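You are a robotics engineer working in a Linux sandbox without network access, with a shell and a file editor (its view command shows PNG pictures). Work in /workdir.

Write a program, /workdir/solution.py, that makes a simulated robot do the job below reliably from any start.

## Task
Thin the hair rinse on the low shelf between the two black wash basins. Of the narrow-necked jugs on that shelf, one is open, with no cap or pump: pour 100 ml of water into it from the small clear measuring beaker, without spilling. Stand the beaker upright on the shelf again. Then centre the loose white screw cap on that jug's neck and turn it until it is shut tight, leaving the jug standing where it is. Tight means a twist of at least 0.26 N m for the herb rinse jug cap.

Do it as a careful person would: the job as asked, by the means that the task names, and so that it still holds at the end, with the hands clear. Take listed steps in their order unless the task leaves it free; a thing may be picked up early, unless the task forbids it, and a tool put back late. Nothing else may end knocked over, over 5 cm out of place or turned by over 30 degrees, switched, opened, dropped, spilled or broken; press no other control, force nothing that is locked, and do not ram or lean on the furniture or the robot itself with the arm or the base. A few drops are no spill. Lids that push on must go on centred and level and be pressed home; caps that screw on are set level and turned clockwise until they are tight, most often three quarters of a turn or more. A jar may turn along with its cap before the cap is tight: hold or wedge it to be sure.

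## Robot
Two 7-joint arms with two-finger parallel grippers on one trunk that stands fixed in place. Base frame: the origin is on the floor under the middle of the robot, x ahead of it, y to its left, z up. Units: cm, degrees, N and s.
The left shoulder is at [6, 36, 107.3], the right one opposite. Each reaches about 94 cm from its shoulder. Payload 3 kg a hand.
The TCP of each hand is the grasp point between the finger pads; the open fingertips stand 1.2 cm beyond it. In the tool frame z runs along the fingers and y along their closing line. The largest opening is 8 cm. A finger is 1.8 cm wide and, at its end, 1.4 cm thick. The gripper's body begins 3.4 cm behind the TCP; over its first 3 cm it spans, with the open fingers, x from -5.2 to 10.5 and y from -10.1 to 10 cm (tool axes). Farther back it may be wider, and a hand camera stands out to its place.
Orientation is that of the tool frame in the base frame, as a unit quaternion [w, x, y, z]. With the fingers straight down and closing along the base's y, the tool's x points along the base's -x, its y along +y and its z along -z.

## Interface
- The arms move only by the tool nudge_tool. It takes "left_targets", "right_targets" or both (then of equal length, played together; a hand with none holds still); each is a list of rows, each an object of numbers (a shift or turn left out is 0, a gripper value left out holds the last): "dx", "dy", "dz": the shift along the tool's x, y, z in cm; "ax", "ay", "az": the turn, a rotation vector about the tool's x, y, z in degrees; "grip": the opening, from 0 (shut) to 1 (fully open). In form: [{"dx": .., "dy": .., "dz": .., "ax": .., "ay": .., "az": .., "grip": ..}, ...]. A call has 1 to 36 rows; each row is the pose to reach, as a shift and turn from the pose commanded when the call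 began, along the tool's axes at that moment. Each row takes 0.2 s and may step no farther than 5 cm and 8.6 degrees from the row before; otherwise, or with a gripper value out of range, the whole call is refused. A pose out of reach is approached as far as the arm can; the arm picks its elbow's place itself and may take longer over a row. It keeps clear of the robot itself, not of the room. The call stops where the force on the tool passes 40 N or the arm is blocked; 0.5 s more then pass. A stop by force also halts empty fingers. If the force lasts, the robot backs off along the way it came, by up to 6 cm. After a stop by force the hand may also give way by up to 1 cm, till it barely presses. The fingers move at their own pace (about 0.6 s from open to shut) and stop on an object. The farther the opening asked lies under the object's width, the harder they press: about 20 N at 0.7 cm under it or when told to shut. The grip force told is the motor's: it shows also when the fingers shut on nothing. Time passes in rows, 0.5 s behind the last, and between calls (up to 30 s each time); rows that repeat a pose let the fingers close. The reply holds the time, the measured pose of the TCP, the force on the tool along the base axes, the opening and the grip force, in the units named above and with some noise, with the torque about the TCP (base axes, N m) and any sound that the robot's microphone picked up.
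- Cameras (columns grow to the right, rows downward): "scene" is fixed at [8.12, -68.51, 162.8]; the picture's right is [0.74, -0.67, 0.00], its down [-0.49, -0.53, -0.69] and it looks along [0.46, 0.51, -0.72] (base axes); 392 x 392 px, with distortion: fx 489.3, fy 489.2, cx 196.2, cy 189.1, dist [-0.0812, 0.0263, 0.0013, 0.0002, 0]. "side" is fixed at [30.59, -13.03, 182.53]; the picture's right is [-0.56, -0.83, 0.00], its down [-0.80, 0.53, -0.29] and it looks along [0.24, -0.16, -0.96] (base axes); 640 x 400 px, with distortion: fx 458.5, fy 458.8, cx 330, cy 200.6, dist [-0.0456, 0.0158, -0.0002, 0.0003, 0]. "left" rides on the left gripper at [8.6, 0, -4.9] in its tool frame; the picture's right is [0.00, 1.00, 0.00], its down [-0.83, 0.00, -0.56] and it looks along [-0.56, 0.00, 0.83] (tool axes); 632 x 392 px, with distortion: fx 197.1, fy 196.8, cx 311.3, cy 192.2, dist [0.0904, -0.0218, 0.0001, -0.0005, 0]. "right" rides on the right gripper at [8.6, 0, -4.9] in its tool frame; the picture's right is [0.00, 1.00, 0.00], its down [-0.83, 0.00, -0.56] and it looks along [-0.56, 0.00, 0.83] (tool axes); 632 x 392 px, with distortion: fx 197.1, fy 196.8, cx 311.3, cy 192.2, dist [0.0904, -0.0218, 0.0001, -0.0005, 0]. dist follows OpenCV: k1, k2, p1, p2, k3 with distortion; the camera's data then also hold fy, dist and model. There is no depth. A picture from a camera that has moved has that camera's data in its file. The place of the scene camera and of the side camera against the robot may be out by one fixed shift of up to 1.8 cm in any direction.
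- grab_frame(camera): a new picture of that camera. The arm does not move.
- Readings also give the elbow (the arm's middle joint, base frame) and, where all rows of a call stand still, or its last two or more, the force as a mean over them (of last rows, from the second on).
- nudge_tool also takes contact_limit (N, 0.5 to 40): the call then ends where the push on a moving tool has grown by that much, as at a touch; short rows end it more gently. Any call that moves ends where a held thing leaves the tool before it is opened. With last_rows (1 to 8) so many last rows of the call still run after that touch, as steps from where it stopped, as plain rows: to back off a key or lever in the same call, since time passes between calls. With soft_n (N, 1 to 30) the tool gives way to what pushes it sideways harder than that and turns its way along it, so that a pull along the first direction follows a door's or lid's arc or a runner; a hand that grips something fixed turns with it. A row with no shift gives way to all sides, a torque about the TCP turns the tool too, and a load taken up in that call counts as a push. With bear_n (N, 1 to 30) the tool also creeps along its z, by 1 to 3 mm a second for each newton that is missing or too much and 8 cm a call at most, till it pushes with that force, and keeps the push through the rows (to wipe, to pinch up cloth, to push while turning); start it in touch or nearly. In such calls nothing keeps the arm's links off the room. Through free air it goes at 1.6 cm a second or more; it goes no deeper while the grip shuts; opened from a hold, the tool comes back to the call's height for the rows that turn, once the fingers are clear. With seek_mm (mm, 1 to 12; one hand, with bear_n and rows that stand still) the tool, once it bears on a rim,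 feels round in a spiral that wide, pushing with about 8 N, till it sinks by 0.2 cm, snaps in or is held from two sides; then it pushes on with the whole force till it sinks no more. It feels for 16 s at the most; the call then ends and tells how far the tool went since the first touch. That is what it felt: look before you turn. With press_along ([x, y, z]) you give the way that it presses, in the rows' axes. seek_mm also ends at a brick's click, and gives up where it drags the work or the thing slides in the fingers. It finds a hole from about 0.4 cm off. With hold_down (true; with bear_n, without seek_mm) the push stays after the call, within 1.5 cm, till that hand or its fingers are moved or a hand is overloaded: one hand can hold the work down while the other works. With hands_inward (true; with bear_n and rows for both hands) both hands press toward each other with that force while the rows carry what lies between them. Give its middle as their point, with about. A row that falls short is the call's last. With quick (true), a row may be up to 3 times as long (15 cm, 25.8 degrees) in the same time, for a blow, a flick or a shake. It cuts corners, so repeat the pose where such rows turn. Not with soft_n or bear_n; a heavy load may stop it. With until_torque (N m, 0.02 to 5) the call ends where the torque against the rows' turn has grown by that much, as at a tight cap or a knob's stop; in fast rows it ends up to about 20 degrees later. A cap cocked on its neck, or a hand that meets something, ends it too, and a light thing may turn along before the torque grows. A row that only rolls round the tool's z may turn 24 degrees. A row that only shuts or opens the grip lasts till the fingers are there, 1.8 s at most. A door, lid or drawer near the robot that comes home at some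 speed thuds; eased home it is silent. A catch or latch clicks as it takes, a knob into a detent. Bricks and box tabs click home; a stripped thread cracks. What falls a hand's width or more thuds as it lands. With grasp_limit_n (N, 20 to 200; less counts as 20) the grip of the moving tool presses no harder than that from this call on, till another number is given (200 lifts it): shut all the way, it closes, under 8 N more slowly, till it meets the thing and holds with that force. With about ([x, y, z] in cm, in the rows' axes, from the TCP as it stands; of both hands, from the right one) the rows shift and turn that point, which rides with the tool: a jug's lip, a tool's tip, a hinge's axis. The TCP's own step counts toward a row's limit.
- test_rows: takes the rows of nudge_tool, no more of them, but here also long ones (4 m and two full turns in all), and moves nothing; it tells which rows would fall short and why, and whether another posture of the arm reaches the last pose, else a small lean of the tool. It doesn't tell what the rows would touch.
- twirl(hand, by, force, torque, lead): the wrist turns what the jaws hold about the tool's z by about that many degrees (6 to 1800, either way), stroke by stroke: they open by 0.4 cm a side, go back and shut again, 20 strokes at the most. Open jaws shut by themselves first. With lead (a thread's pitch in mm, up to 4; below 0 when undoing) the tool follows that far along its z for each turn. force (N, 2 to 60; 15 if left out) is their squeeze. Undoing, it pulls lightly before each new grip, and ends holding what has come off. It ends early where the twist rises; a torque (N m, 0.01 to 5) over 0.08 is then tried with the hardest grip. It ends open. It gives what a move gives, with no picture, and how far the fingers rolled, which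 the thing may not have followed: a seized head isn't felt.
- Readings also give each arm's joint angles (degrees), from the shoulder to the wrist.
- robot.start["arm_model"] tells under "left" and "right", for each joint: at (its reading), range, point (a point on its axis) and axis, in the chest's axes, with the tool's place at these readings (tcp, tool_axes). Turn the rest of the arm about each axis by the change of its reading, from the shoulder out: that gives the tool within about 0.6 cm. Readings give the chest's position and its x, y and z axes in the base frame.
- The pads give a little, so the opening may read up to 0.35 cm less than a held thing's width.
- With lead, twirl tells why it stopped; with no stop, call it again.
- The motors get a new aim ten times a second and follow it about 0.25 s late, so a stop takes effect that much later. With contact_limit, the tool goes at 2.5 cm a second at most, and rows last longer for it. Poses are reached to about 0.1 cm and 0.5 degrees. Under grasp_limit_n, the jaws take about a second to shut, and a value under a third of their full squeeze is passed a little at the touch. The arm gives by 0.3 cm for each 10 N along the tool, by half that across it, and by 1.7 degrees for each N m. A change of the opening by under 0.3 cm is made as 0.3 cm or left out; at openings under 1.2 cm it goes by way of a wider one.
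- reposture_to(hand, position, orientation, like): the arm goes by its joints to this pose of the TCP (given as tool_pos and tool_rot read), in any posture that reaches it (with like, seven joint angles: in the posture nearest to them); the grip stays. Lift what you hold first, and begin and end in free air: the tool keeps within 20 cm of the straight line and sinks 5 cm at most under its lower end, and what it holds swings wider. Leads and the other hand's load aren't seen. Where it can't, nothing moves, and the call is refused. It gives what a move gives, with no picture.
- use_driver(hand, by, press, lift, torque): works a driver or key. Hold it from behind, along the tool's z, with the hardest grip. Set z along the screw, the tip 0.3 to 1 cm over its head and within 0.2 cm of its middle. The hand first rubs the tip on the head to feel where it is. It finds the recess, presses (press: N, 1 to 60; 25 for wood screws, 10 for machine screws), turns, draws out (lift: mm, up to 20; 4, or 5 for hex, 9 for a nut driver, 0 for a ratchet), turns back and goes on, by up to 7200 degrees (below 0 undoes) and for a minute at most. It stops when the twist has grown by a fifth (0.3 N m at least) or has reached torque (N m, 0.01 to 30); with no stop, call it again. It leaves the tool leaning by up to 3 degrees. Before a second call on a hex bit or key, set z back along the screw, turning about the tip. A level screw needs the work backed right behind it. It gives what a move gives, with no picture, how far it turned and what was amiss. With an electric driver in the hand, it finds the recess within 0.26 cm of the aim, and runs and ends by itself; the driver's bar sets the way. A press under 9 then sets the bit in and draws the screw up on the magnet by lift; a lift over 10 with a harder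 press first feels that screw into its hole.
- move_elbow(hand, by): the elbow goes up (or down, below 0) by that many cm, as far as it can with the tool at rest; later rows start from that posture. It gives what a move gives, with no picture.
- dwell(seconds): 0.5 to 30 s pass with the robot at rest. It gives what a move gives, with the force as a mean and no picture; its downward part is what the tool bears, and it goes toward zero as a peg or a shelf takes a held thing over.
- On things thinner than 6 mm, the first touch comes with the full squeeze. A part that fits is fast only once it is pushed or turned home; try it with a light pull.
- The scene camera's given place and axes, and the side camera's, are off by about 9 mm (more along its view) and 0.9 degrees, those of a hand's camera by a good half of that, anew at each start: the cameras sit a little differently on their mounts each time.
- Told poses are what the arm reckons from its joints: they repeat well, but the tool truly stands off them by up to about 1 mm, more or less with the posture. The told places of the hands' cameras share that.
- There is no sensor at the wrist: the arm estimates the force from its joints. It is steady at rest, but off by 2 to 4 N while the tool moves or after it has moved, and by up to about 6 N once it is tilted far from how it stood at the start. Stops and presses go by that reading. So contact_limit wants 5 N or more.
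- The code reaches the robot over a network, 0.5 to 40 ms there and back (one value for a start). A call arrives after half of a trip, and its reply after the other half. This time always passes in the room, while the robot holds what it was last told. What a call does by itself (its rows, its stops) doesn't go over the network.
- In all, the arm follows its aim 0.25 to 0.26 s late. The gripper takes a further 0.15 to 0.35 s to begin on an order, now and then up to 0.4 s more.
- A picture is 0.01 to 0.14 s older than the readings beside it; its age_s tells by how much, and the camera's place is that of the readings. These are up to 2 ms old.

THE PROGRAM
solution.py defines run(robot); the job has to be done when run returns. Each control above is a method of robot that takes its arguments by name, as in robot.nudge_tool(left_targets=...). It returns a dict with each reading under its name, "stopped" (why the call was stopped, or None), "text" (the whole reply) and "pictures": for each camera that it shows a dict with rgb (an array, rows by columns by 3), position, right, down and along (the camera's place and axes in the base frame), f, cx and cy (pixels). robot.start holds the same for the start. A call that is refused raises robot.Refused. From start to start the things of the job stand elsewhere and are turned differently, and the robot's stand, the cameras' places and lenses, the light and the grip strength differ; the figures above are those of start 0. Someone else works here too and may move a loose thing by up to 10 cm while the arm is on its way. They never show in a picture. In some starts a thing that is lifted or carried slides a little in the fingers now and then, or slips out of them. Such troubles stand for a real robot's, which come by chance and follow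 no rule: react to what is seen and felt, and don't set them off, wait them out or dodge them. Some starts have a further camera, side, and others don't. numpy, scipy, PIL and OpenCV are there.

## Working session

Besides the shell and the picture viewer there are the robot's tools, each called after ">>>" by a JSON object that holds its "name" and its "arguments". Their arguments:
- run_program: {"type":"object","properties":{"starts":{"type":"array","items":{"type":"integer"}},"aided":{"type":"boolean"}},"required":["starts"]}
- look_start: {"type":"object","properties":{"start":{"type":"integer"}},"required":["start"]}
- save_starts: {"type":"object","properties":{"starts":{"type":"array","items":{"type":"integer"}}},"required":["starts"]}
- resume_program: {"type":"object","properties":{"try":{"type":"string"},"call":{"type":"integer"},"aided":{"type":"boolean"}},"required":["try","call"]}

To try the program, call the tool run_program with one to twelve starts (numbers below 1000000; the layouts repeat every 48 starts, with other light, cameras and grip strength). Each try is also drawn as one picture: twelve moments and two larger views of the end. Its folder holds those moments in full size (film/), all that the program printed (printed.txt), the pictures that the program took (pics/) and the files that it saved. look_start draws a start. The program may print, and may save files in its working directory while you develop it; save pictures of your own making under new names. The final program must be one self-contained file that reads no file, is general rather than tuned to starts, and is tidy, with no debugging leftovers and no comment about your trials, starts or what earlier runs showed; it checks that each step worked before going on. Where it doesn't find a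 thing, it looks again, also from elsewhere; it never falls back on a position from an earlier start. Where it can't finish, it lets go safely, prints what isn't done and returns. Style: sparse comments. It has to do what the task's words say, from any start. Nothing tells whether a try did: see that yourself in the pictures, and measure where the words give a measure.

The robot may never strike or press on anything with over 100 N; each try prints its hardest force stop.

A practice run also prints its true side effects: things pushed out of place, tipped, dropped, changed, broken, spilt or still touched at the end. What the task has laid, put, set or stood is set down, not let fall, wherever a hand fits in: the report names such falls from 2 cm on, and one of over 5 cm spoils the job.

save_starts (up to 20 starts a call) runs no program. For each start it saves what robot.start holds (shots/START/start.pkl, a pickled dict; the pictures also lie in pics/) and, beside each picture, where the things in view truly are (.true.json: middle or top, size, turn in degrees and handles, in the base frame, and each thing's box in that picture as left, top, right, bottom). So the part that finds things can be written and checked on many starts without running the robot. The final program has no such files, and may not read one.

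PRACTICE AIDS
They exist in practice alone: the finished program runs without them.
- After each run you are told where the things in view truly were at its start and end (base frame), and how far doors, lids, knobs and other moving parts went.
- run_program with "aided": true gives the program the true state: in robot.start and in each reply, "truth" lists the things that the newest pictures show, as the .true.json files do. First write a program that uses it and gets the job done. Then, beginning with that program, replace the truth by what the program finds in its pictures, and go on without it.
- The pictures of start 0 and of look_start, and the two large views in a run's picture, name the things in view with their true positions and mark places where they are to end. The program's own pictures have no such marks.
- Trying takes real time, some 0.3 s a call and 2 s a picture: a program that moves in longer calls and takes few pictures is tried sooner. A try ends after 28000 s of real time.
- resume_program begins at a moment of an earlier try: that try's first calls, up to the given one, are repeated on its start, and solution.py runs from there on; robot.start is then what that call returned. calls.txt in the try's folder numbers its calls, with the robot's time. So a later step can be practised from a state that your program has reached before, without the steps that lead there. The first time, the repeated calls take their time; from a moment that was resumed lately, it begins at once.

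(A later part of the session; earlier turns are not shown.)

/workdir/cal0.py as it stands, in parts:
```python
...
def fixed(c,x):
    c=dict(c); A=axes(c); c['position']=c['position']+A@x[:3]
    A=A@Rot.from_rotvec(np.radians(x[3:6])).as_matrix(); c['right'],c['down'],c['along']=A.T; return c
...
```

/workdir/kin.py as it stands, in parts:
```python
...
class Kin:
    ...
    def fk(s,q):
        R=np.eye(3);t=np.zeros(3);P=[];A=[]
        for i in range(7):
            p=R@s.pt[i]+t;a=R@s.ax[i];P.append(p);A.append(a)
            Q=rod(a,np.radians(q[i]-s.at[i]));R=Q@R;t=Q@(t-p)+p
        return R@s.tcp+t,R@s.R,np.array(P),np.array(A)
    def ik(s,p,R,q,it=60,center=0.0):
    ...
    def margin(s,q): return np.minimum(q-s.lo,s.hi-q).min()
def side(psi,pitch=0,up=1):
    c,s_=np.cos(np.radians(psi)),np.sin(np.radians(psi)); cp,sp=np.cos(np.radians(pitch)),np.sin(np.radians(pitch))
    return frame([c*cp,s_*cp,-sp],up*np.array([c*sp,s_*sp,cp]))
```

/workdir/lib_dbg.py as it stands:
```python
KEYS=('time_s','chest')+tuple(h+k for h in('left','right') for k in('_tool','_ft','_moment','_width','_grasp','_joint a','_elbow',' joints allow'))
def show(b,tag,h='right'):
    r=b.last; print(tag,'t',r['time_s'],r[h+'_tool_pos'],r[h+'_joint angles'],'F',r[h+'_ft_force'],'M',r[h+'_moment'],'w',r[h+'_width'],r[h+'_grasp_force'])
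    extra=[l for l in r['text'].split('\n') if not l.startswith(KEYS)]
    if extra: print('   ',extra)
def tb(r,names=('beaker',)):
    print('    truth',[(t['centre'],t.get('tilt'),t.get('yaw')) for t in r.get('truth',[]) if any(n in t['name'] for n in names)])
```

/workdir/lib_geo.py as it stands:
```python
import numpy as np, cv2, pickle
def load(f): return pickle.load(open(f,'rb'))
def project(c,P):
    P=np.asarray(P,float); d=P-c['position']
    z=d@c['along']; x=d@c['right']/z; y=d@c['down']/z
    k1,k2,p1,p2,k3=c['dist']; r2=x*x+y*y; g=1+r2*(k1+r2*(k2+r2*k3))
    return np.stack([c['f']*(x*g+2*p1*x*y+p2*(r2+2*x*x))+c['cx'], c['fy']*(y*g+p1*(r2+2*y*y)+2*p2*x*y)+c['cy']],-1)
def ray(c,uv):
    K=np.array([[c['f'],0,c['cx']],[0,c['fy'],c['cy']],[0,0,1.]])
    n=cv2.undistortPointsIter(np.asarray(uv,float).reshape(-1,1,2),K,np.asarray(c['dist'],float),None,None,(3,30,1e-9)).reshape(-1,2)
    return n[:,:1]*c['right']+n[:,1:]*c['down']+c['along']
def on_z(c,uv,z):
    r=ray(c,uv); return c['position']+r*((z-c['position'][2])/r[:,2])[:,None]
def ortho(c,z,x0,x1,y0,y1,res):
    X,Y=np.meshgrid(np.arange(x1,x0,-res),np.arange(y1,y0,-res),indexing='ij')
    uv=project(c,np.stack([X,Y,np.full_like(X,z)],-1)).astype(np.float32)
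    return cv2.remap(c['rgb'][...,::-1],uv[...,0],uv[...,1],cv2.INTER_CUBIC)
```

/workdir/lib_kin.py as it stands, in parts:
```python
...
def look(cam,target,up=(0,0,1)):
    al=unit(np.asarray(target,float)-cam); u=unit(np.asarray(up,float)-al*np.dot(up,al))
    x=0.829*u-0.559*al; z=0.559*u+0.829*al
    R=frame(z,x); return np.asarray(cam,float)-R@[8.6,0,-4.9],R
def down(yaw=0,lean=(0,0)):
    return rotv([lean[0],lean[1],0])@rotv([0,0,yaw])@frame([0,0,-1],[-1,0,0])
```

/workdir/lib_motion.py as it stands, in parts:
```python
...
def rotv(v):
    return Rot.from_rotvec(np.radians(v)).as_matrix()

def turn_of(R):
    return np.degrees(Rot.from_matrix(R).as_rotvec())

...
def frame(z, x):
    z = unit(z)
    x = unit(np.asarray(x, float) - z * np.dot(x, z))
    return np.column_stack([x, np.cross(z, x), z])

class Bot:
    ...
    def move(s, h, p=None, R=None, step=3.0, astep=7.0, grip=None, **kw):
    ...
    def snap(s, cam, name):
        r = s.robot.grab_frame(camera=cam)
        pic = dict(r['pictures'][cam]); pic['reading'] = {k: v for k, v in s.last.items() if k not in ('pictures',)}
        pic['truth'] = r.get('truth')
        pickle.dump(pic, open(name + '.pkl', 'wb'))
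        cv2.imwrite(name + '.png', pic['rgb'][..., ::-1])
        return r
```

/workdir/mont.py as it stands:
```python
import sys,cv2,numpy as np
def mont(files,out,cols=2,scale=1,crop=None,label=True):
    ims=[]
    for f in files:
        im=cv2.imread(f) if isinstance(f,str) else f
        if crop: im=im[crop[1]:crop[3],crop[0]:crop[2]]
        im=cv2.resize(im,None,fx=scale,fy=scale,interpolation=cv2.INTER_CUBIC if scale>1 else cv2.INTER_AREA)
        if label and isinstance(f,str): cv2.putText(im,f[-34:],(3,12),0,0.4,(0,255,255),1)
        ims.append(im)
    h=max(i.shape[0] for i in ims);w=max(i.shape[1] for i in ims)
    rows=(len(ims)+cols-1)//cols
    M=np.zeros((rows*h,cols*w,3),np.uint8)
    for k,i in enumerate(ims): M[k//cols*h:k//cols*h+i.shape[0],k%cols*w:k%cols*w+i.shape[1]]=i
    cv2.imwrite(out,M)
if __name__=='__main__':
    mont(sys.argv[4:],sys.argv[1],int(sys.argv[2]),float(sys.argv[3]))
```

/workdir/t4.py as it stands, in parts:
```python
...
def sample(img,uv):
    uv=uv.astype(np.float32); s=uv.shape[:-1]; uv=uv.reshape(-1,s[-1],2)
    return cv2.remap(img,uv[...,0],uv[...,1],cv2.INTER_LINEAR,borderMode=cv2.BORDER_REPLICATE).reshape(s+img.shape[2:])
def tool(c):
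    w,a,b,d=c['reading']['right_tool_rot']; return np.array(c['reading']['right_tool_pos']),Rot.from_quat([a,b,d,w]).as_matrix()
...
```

View /workdir/v/a.png

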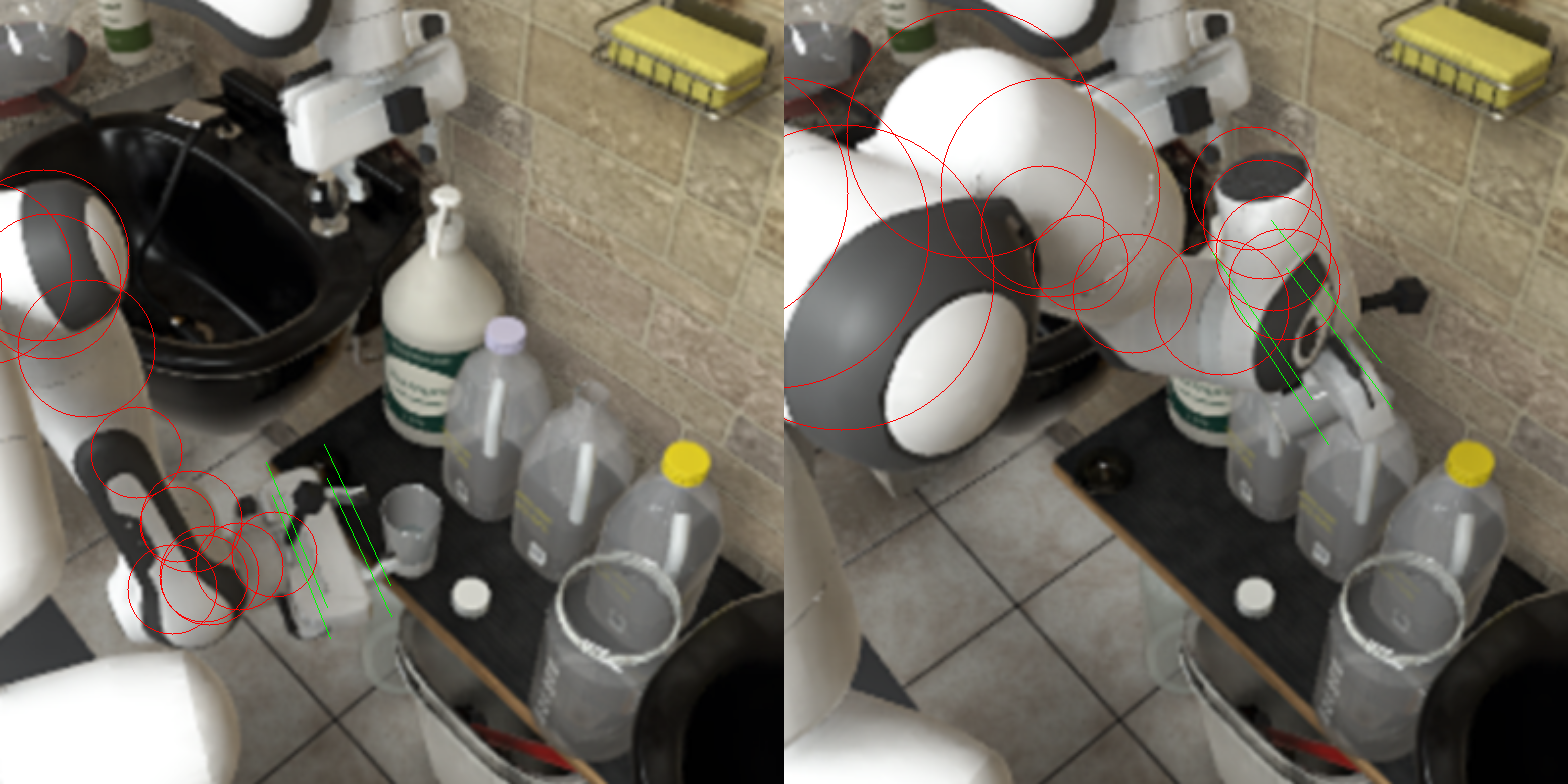

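```bash
cd /workdir; cat > t8.py <<'EOF'
from kin import *
K=Kin('right')
def interp(a,b,n):
    w=turn_of(a[1].T@b[1]); return [(a[0]+(b[0]-a[0])*t,a[1]@rotv(w*t)) for t in np.arange(1,n+1)/n]
for Jx,Jy in ((52.4,-30.8),(62.4,-30.8),(66.6,-30.8),(72.4,-35.8),(77.4,-30.8)):
  N=np.array([Jx,Jy,92.3])
  for seed in ([60,55,-15,130,-110,80,10],):
   for pp in (-45,-30,-20,-10,0,10,20):
    B=N+[-14,13,-20]; R=side(-15,15 if Jx<55 else 0); q,ok=K.ik(B,R,seed,80,.5); q0=q.copy()
    lip=np.array([3.3,0,3.6]); h=side(pp)[:,2]
    def pose(t,up,back): Rt=side(pp,t); return N+[0,0,up]-back*h-Rt@lip,Rt
    W=[(B,R),(N+[-16,8,-3],side(pp,12)),pose(30,5,7),pose(40,2.5,.4)]
    for a,b in zip(W,W[1:]):
        for p,Rr in interp(a,b,10): q,o=K.ik(p,Rr,q,20); ok&=o
    Q=[]
    for t in range(40,88,2):
        q,o=K.ik(*pose(t,1.3,.4),q,20); ok&=o; Q.append(q)
    Q=np.array(Q); print(Jx,pp,ok,'min|j6| %.0f'%abs(Q[:,5]).min(),'max rate %.1f'%(abs(np.diff(Q,axis=0)).max()/2),'margin %.0f'%min(K.margin(q) for q in Q),q0.round(),Q[0].round(),Q[-1].round())
EOF
python t8.py
```

```text
52.4 -45 True min|j6| 38 max rate 1.6 margin 21 [  68.   43.   -9.  147. -107.   72.   11.] [ 52.  -6. -28. 153. -83.  49. -43.] [  60.  -15.  -49.  147.  -22.   43. -108.]
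52.4 -30 True min|j6| 32 max rate 1.9 margin 15 [  68.   43.   -9.  147. -107.   72.   11.] [  53.  -13.  -36.  159. -103.   41.  -45.] [  68.  -22.  -59.  148.  -30.   45. -118.]
52.4 -20 False min|j6| 25 max rate 2.4 margin 14 [  68.   43.   -9.  147. -107.   72.   11.] [  52.  -16.  -41.  160. -117.   35.  -45.] [  68.  -24.  -60.  149.  -33.   45. -127.]
52.4 -10 False min|j6| 9 max rate 4.6 margin 13 [  68.   43.   -9.  147. -107.   72.   11.] [  30.  -13.  -24.  159. -135.   23.  -36.] [  47.  -17.  -40.  150.  -19.   40. -148.]
52.4 0 False min|j6| 0 max rate 16.1 margin 5 [  68.   43.   -9.  147. -107.   72.   11.] [  20.  -12.  -16.  156. -159.   16.  -19.] [  35.  -15.  -29.  151.  -12.   39. -164.]
52.4 10 False min|j6| 1 max rate 21.3 margin 0 [  68.   43.   -9.  147. -107.   72.   11.] [  68.  -32.  -77.  158. -154.   19.  -59.] [  41.   16.  -42.  116. -164.  -33.  -18.]
52.4 20 False min|j6| 89 max rate 57.4 margin 0 [  68.   43.   -9.  147. -107.   72.   11.] [ -55.  -99.  112.  174. -164.   89.  119.] [-164.  -99. -102.  174. -164.  179.  119.]
62.4 -45 True min|j6| 31 max rate 2.0 margin 37 [  64.   54.  -13.  134. -110.   82.   10.] [ 44.   8. -27. 137. -80.  40. -49.] [  32.    6.  -23.  129.   -1.   44. -125.]
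62.4 -30 True min|j6| 21 max rate 2.9 margin 32 [  64.   54.  -13.  134. -110.   82.   10.] [  47.    5.  -35.  141. -100.   29.  -46.] [  40.    5.  -32.  131.    0.   42. -142.]
62.4 -20 True min|j6| 12 max rate 3.9 margin 30 [  64.   54.  -13.  134. -110.   82.   10.] [  48.    4.  -40.  141. -117.   22.  -40.] [  45.    4.  -38.  132.    1.   41. -153.]
62.4 -10 True min|j6| 2 max rate 6.8 margin 24 [  64.   54.  -13.  134. -110.   82.   10.] [  50.    5.  -44.  139. -140.   15.  -27.] [  55.    4.  -49.  132.    3.   41. -166.]
62.4 0 False min|j6| 1 max rate 2.9 margin 0 [  64.   54.  -13.  134. -110.   82.   10.] [  39.    5.  -33.  137. -164.   11.   -6.] [  24.   30.  -25.   90. -164.  -33.   -5.]
62.4 10 False min|j6| 1 max rate 13.6 margin 16 [  64.   54.  -13.  134. -110.   82.   10.] [  96.  -34. -101.  140. -148.   18.  -66.] [ 102.  -26.  -95.  131.  -35.   48. -161.]
62.4 20 False min|j6| 1 max rate 7.1 margin 26 [  64.   54.  -13.  134. -110.   82.   10.] [  91.  -52. -102.  140. -138.   17. -100.] [ 101.  -34.  -93.  130.  -43.   52. -166.]
66.6 -45 True min|j6| 31 max rate 2.0 margin 44 [  61.   55.  -16.  130. -114.   80.    9.] [ 41.  14. -26. 130. -77.  38. -53.] [  22.   12.  -13.  120.   -1.   46. -126.]
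66.6 -30 True min|j6| 19 max rate 2.9 margin 39 [  61.   55.  -16.  130. -114.   80.    9.] [ 44.  12. -35. 134. -97.  25. -49.] [  25.   11.  -18.  122.    1.   44. -143.]
66.6 -20 True min|j6| 9 max rate 4.2 margin 36 [  61.   55.  -16.  130. -114.   80.    9.] [  46.   12.  -40.  133. -115.   16.  -40.] [  27.   10.  -20.  123.    2.   44. -155.]
66.6 -10 False min|j6| 0 max rate 3.7 margin 0 [  61.   55.  -16.  130. -114.   80.    9.] [  46.   13.  -41.  130. -143.   10.  -21.] [  20.   38.  -23.   75. -164.  -33.    7.]
66.6 0 False min|j6| 0 max rate 2.9 margin 0 [  61.   55.  -16.  130. -114.   80.    9.] [  12.   10.   -7.  129. -164.    9.  -11.] [  19.   37.  -22.   76. -164.  -33.   -4.]
66.6 10 False min|j6| 1 max rate 9.1 margin 19 [  61.   55.  -16.  130. -114.   80.    9.] [ 106.  -34. -109.  132. -145.   16.  -68.] [ 116.  -27. -108.  123.  -34.   50. -162.]
66.6 20 False min|j6| 94 max rate 0.9 margin 0 [  61.   55.  -16.  130. -114.   80.    9.] [  92.   99.  -84.  156. -164.   94.  119.] [  65.   99. -107.  171. -164.  130.  119.]
72.4 -45 True min|j6| 27 max rate 2.0 margin 52 [  56.   58.  -21.  126. -122.   76.   11.] [ 37.  21. -30. 122. -76.  30. -58.] [   9.   20.   -6.  108.   -1.   50. -131.]
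72.4 -30 True min|j6| 12 max rate 3.4 margin 45 [  56.   58.  -21.  126. -122.   76.   11.] [ 40.  21. -39. 124. -97.  15. -51.] [   7.   19.   -5.  110.   -1.   48. -147.]
72.4 -20 False min|j6| 2 max rate 6.7 margin 0 [  56.   58.  -21.  126. -122.   76.   11.] [  41.   23.  -43.  120. -124.    6.  -31.] [  10.   50.  -21.   47. -164.  -33.   16.]
72.4 -10 False min|j6| 0 max rate 2.6 margin 0 [  56.   58.  -21.  126. -122.   76.   11.] [  34.   23.  -35.  115. -164.    3.    1.] [   9.   50.  -20.   49. -164.  -33.    5.]
72.4 0 False min|j6| 0 max rate 17.0 margin 0 [  56.   58.  -21.  126. -122.   76.   11.] [ -38.   22.   35.  119. -152.    8.  -41.] [   8.   49.  -19.   50. -164.  -33.   -6.]
72.4 10 False min|j6| 83 max rate 0.9 margin 0 [  56.   58.  -21.  126. -122.   76.   11.] [  84.   99.  -88.  147. -164.   83.  119.] [  62.   99. -109.  167. -164.  120.  119.]
72.4 20 False min|j6| 98 max rate 1.1 margin 0 [  56.   58.  -21.  126. -122.   76.   11.] [  76.   99.  -90.  146. -164.   98.  115.] [  50.   99. -113.  165. -164.  135.  119.]
77.4 -45 True min|j6| 34 max rate 1.6 margin 64 [  54.   60.  -20.  115. -121.   72.    4.] [ 31.  28. -20. 110. -68.  35. -65.] [   3.   29.    5.   93.   -7.   55. -124.]
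77.4 -30 True min|j6| 18 max rate 2.6 margin 51 [  54.   60.  -20.  115. -121.   72.    4.] [ 35.  27. -29. 114. -83.  19. -62.] [   2.   28.    5.   96.   -6.   53. -140.]
77.4 -20 True min|j6| 5 max rate 4.7 margin 38 [  54.   60.  -20.  115. -121.   72.    4.] [ 38.  29. -38. 113. -99.   6. -52.] [  -1.   27.    8.   98.   -7.   52. -150.]
77.4 -10 False min|j6| 2 max rate 13.5 margin 0 [  54.   60.  -20.  115. -121.   72.    4.] [  36.   31.  -36.  105. -143.   -2.  -15.] [  25.   67.  -82.   35. -109.  -33.   -1.]
77.4 0 False min|j6| 1 max rate 13.3 margin 0 [  54.   60.  -20.  115. -121.   72.    4.] [   4.   26.   -3.  105. -156.    1.  -22.] [  24.   66.  -80.   35. -111.  -33.  -12.]
77.4 10 False min|j6| 2 max rate 13.7 margin 0 [  54.   60.  -20.  115. -121.   72.    4.] [ -41.   35.   41.  108. -140.    5.  -66.] [  23.   66.  -80.   35. -111.  -33.  -23.]
77.4 20 False min|j6| 91 max rate 1.1 margin 0 [  54.   60.  -20.  115. -121.   72.    4.] [  76.   99.  -92.  138. -164.   91.  118.] [  54.   99. -115.  160. -164.  128.  119.]
```

```bash
cd /workdir; cat > t9.py <<'EOF'
from cal0 import *
from mont import mont
x=np.load('cal4.npy'); V=[fixed(load(f'runs/008_start4/s{i}.pkl'),x) for i in range(9)]
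J=np.array([72.5,-31.45]); ims=[]
for z,ks,(x0,x1,y0,y1) in ((87,(2,6,8),(-10,8,-8,16)),(100,(0,1,5),(-8,10,10,34))):
  for k in ks:
    r=.04; im=ortho(V[k],z,J[0]+x0,J[0]+x1,J[1]+y0,J[1]+y1,r).copy()
    for gx in range(x0,x1+1,2):
        for gy in range(y0,y1+1,2): cv2.circle(im,(int((y1-gy)/r),int((x1-gx)/r)),2 if gx%10 or gy%10 else 5,(0,0,255),-1)
    ims.append(im)
mont(ims,'v/a.png',3)
EOF
python t9.py
```

```text
(no output)
```

View /workdir/v/a.png

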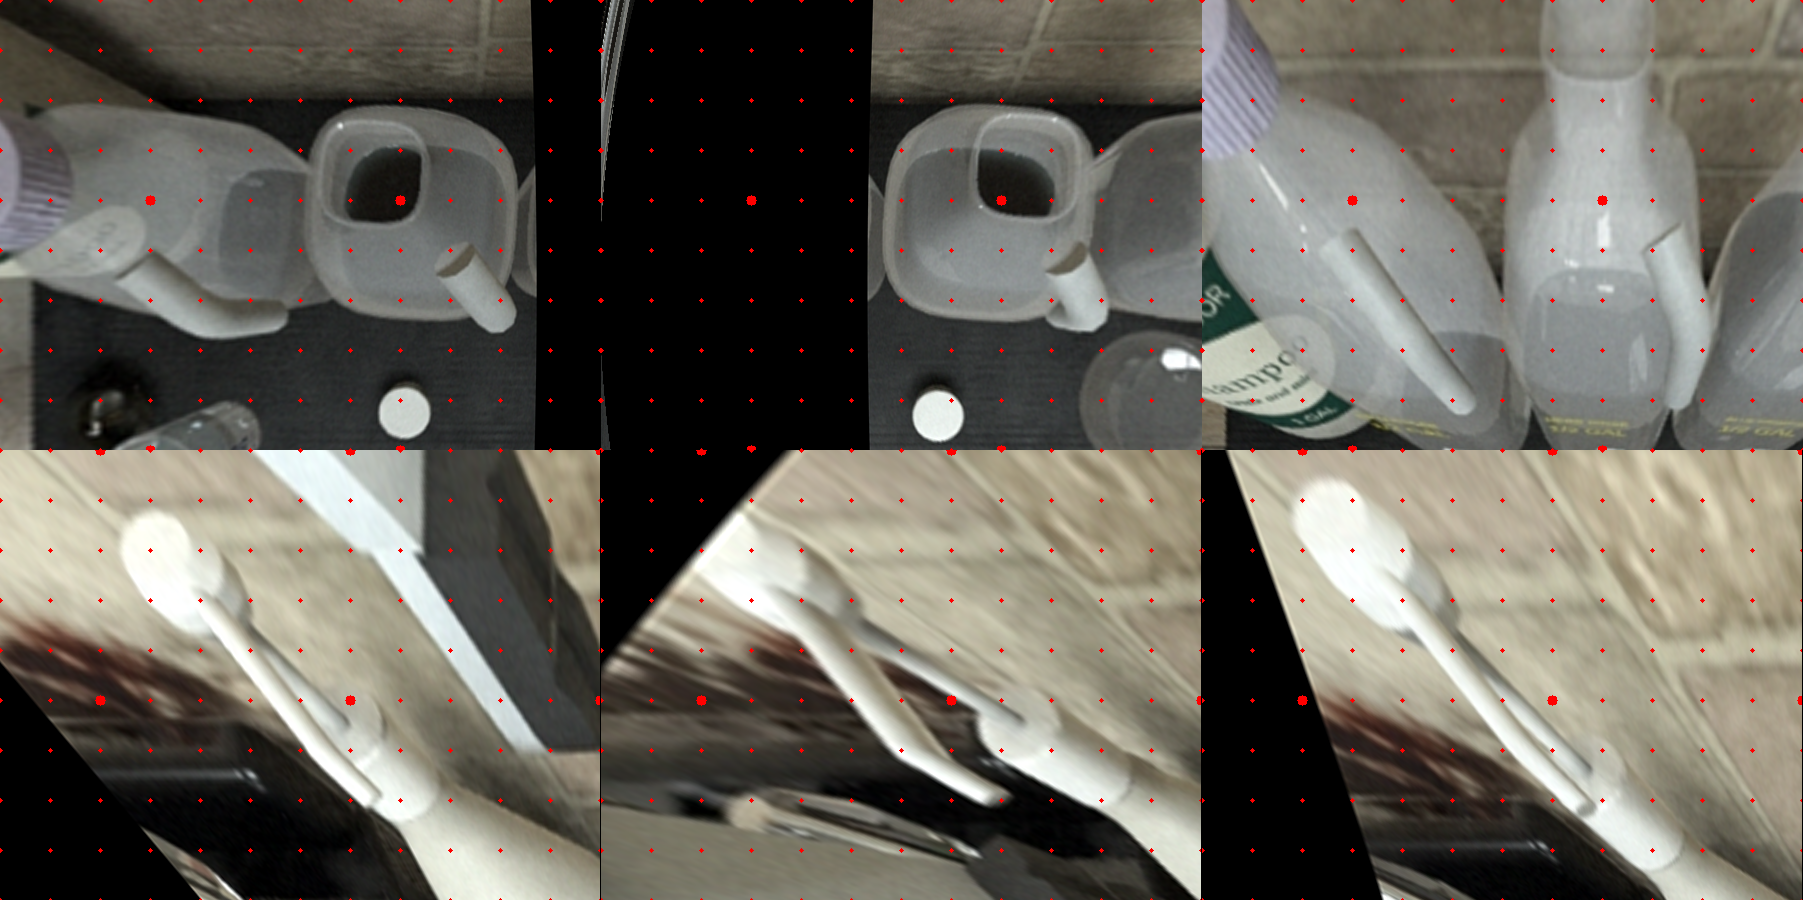

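```bash
cd /workdir; cat > ex6.py <<'EOF'
def run(robot):
    b = Bot(robot)
    P=np.array([45,-22,120.])
    b.move('left',[45,15,122],down())
    b.move('right',P,down())
    p,R=look(P+[0,24,4],P+[0,0,6],up=(0,1,.3)); 
    b.move('left',P+[0,22,-5],down(-90,(-45,0))@np.eye(3)); show(b,'l','left'); b.snap('left','h0')
    b.move('right',P,down(45)); b.snap('left','h1')
    b.move('right',P,down(90)); b.snap('left','h2')
    b.move('right',P,down(-45)); b.snap('left','h3')
    b.move('right',P,down(-90)); b.snap('left','h4')
    b.move('right',P,down(0,(60,0))); b.snap('left','h5')
EOF
cat lib_motion.py lib_kin.py lib_dbg.py ex6.py > solution.py; python - <<'EOF'
import glob,json
S=set()
for s in range(48):
    T={}
    for f in glob.glob(f'/workdir/shots/{s}/pics/*.true.json'):
        for t in json.load(open(f))['things']: T[t['name']]=t
    J=T['herb rinse jug']['centre']
    for n in ('shampoo pump','drain hair strainer','frosted mixing jar','detangler jug','blue shampoo jug'):
        if n in T: S.add((n,round(T[n]['centre'][0]-J[0]),round(T[n]['centre'][1]-J[1]),T[n].get('yaw'),str(T[n].get('size'))))
for s in sorted(S,key=str): print(s)
EOF
```

```text
('blue shampoo jug', 0, -12, -94.0, '[11.0, 10.9, 26.8]')
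('detangler jug', 0, 12, -98.0, '[11.0, 10.9, 26.8]')
('frosted mixing jar', -14, -16, -90.0, '[12.4, 12.1, 22.0]')
('shampoo pump', 3, 25, None, 'None')
```

>>> {"name": "run_program", "arguments": {"starts": [6], "aided": true}}

```text
start 6: the program ran to its end; ended at 21 s after 14 calls; force stops 0; side effects: none; picture: runs/012_start6/film.png
truly, at the start (base frame, cm): measuring beaker middle [62.5, -20.3, 70.5], turned 153.0 degrees; herb rinse jug middle [77.4, -30.8, 78.9], turned -94.0 degrees; shampoo shelf top [73.0, -27.0, 65.5], turned -90.0 degrees; shampoo pump middle [80.2, -6.2, 100.0], slid to -0.0 (shut 0.0, open 1.8); left bowl tap knob middle [77.5, 12.2, 93.0], turned to 0.0 degrees (shut 0.0, open 90.0); blue shampoo jug cap middle [77.5, -42.4, 91.7], turned -94.0 degrees
truly, at the end (base frame, cm): measuring beaker middle [62.5, -20.3, 70.5], turned 153.0 degrees; herb rinse jug middle [77.4, -30.8, 78.9], turned -94.0 degrees; shampoo shelf top [73.0, -27.0, 65.5], turned -90.0 degrees; shampoo pump middle [80.2, -6.2, 100.0], slid to -0.0 (shut 0.0, open 1.8); left bowl tap knob middle [77.5, 12.2, 93.0], turned to 0.0 degrees (shut 0.0, open 90.0); yellow scrub sponge middle [85.5, -27.8, 124.8]; detangler jug cap middle [77.5, -18.8, 91.7], turned -98.0 degrees
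truly, parts that move: shampoo pump slides from 0 (shut) to 18 (open) mm: -0 at the start, -0 to -0 on the way, -0 at the end; left bowl tap knob turns from 0 (shut) to 90 (open) degrees: 0 at the start, 0 to 0 on the way, 0 at the end
l t 6.8 [45.1, 0.01, 114.97] [64.1, -18.7, -26.4, 135.3, 43.0, 40.2, -81.6] F [-1.3, -1.0, -0.6] M [0.07, -0.02, 0.03] w 8.0 0.0
```

```bash
cd /workdir; python -c "
from mont import mont
d='runs/012_start6/'
mont([d+'h%d.png'%i for i in range(6)],'v/a.png',2)
"
```

```text
(no output)
```

View /workdir/v/a.png

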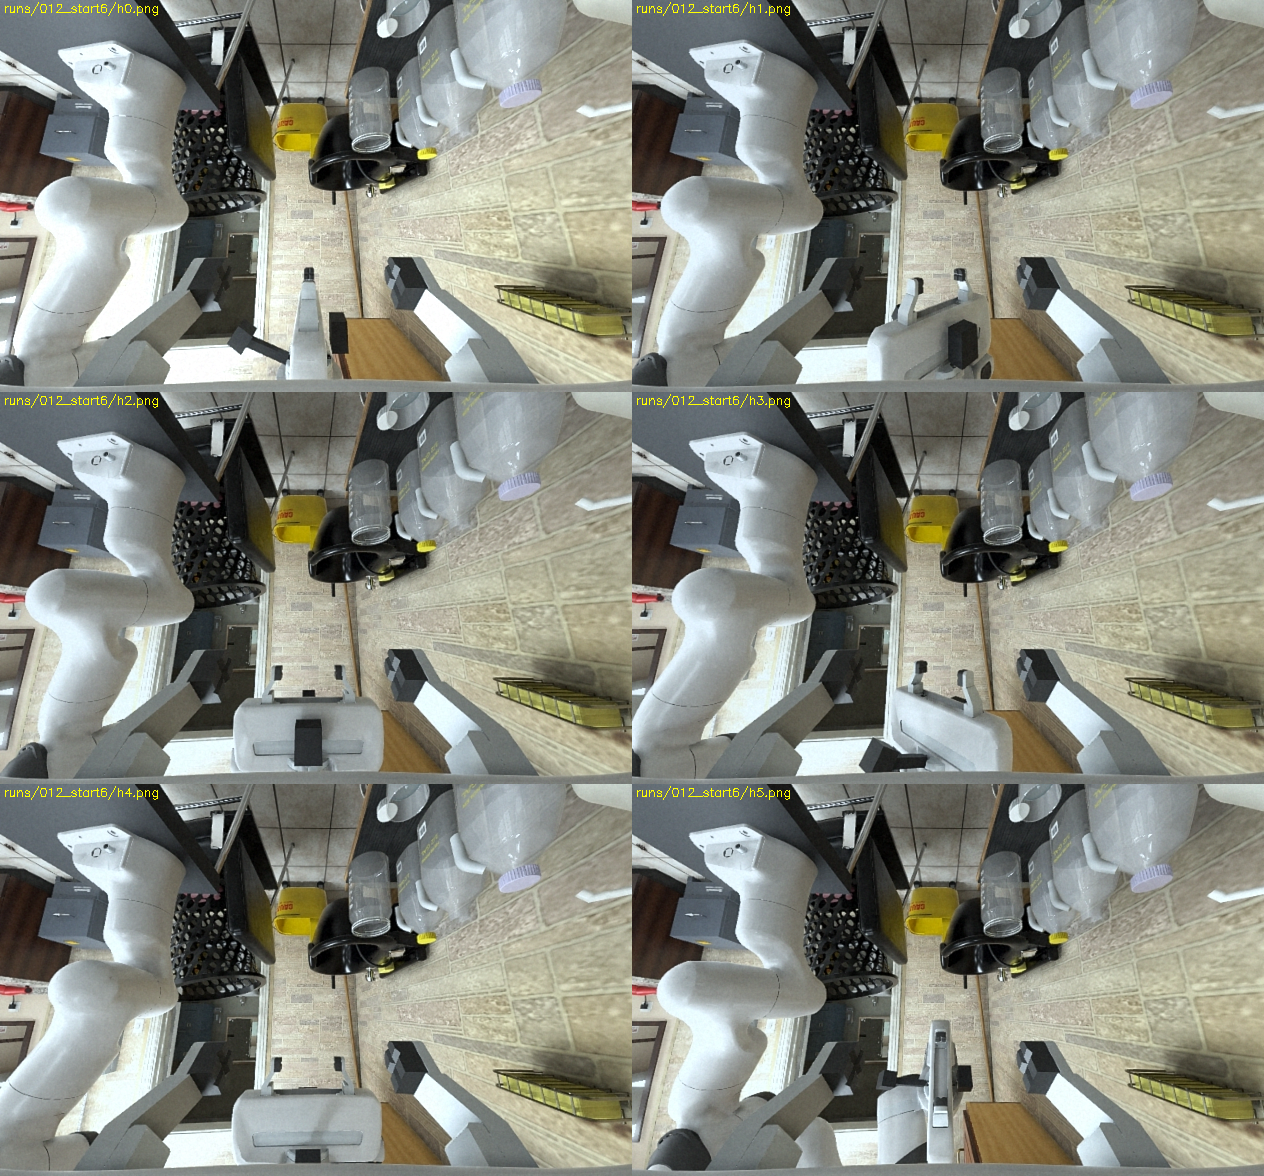

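```bash
cd /workdir; cat > t9.py <<'EOF'
from t4 import *
ims=[]
for n,ax,off in (('h0',0,0),('h0',0,9),('h2',1,-3)):
    c=load(f'runs/012_start6/{n}.pkl'); p,R=tool(c); r=.04
    A,Z=np.meshgrid(np.arange(-12,12,r),np.arange(3,-15,-r)); L=np.zeros(A.shape+(3,)); L[...,ax]=A; L[...,1-ax]=off; L[...,2]=Z
    im=sample(c['rgb'][...,::-1],project(c,p+L@R.T)).copy()
    for a in range(-12,13):
        for z in range(-15,4): cv2.circle(im,(int((a+12)/r),int((3-z)/r)),1 if a%5 or z%5 else 4,(0,0,255),-1)
    ims.append(im)
mont(ims,'v/a.png',3)
EOF
python t9.py
```

```text
(no output)
```

View /workdir/v/a.png

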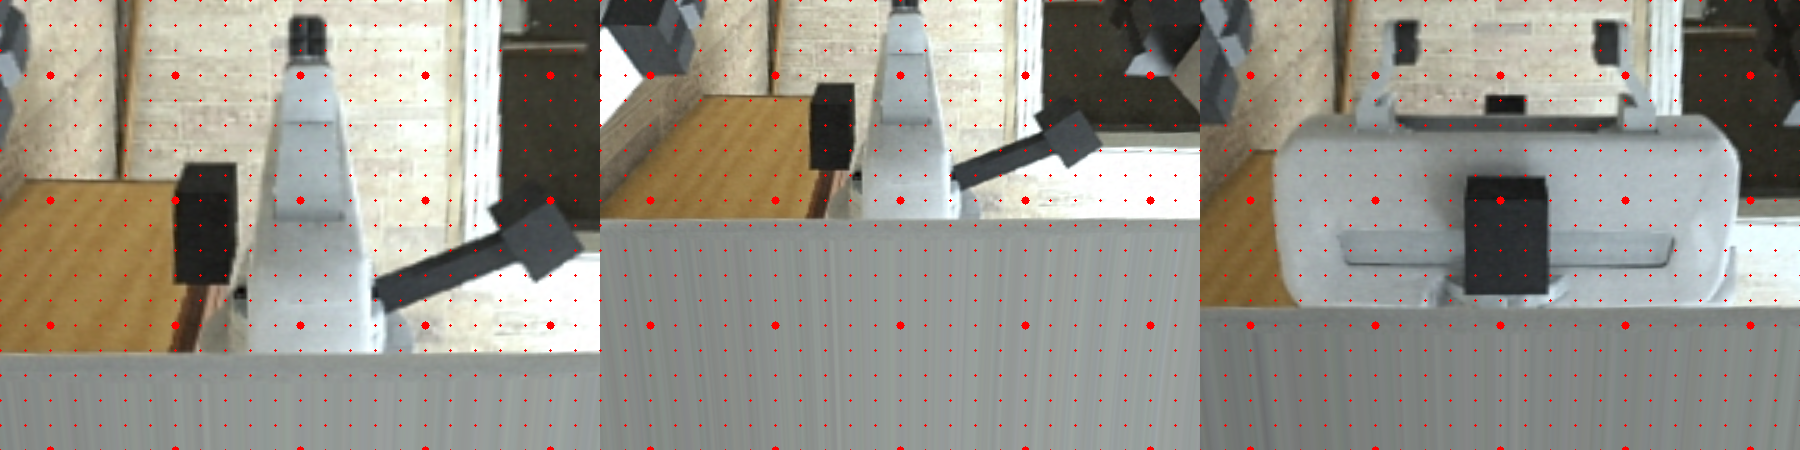

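```bash
cd /workdir; python - <<'EOF'
from mont import mont
import cv2
from t4 import *
ims=[]
for f,B in (('005_start0/b0',0),('005_start0/b1',0),('005_start0/b2',0),('005_start0/b3',0),('007_start0/c1',0),('004_start0/a3',0),('004_start0/a4',0),('004_start0/a5',0)):
    c=load(f'runs/{f}.pkl'); print(f,c['position'],c['along'].round(2)); uv=project(c,[51.5,-20,70.5]).astype(int); n=int(9*197/np.linalg.norm(c['position']-[51.5,-20,70.5]))
    im=cv2.getRectSubPix(c['rgb'][...,::-1].copy(),(2*n,2*n),tuple(map(float,uv))); ims.append(cv2.resize(im,(450,450),interpolation=cv2.INTER_CUBIC))
mont(ims,'v/a.png',4)
EOF
```

```text
005_start0/b0 [ 38.97 -15.36  94.58] [ 0.78 -0.29 -0.56]
005_start0/b1 [ 38.87 -15.47  83.96] [ 0.78 -0.28 -0.56]
005_start0/b2 [ 42.72 -16.75  80.56] [ 0.78 -0.28 -0.56]
005_start0/b3 [ 46.36 -18.15  80.59] [ 0.78 -0.28 -0.56]
007_start0/c1 [ 42.84 -16.8   82.58] [ 0.77 -0.29 -0.56]
004_start0/a3 [ 40.92 -22.89  88.82] [ 0.56  0.   -0.83]
004_start0/a4 [ 35.64 -23.1   81.32] [ 0.83  0.   -0.56]
004_start0/a5 [ 34.61 -21.44  78.24] [ 0.89  0.   -0.46]
```

View /workdir/v/a.png

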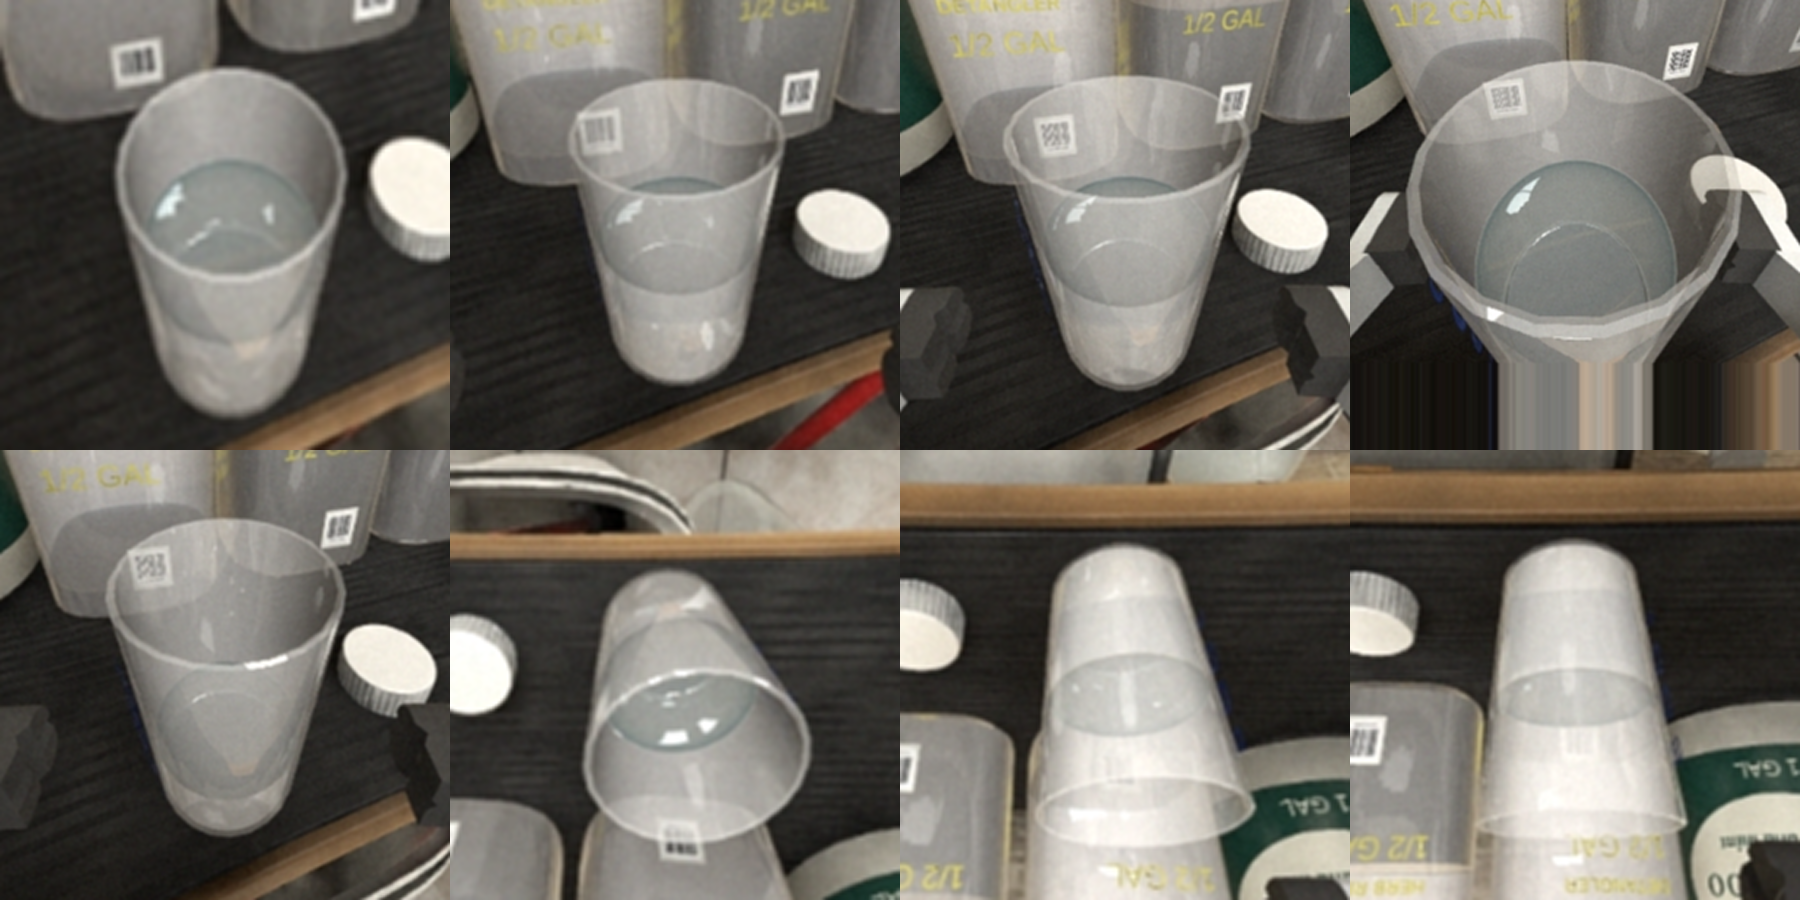

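```bash
cd /workdir; cat > t8.py <<'EOF'
from kin import *
def down(yaw=0,lean=(0,0)):
    return rotv([lean[0],lean[1],0])@rotv([0,0,yaw])@frame([0,0,-1],[-1,0,0])
K=Kin('right')
for Jx,Jy in ((52.4,-30.8),(62.4,-30.8),(66.6,-30.8),(72.4,-35.8),(77.4,-30.8)):
  N=np.array([Jx,Jy,92.3])
  for A,B,pit in (([-18,0,14],[-17,8,10],20),([-20,0,14],[-20,6,8],25),):
    qa,o1=K.ik(N+A,down(),[0,0,0,120,0,70,0],80); qb,o2=K.ik(N+B,side(-25,pit),[55,10,-30,140,-115,50,-20],80)
    T=[];E=[]
    for t in np.linspace(0,1,21):
        p,R,P,_=K.fk(qa+(qb-qa)*t); T.append(p-N); E+= [p-N+R@v for v in ([0,10,-4],[0,-10,-4],[10.5,0,-5],[0,0,1],[0,0,-29])]
    E=np.array(E); print(Jx,o1,o2,qa.round(),qb.round(),'min',E.min(0).round(),'max',E.max(0).round())
EOF
python t8.py
```

```text
52.4 True False [  5. -49.   5. 162.   4.  67.   7.] [ 69. -43. -15. 174. -88.  78. -47.] min [-41. -10.   9.] max [-10.  21.  43.]
52.4 True False [  6. -54.   5. 164.   4.  70.   7.] [ 72. -57. -19. 174. -85.  82. -53.] min [-41. -10.  12.] max [-12.  18.  43.]
62.4 True True [  4. -28.   4. 148.   2.  60.   6.] [  61.  -26.  -25.  164. -103.   66.  -44.] min [-42. -10.   9.] max [-11.  20.  43.]
62.4 True True [  4. -32.   4. 151.   2.  61.   6.] [  59.  -32.  -25.  170. -101.   63.  -47.] min [-44. -10.   8.] max [-13.  18.  43.]
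66.6 True True [  3. -20.   3. 141.   1.  59.   6.] [  60.  -19.  -28.  157. -106.   61.  -43.] min [-42. -10.   9.] max [-11.  20.  43.]
66.6 True True [  3. -24.   4. 144.   2.  59.   6.] [  58.  -24.  -29.  163. -106.   58.  -45.] min [-44. -10.   8.] max [-13.  18.  43.]
72.4 True True [  0. -10.   0. 132.   0.  59.   0.] [  54.  -13.  -35.  151. -117.   52.  -42.] min [-42. -10.   9.] max [-10.  20.  43.]
72.4 True True [  0. -14.   0. 135.   0.  59.   0.] [  51.  -18.  -36.  156. -117.   49.  -44.] min [-44. -10.   8.] max [-13.  18.  43.]
77.4 True True [  3.  -1.   3. 121.   0.  60.   5.] [  55.   -1.  -32.  139. -110.   48.  -41.] min [-42. -10.   9.] max [-10.  20.  43.]
77.4 True True [  3.  -5.   3. 125.   0.  59.   6.] [  54.   -5.  -33.  145. -110.   45.  -42.] min [-44. -10.   8.] max [-12.  18.  43.]
```

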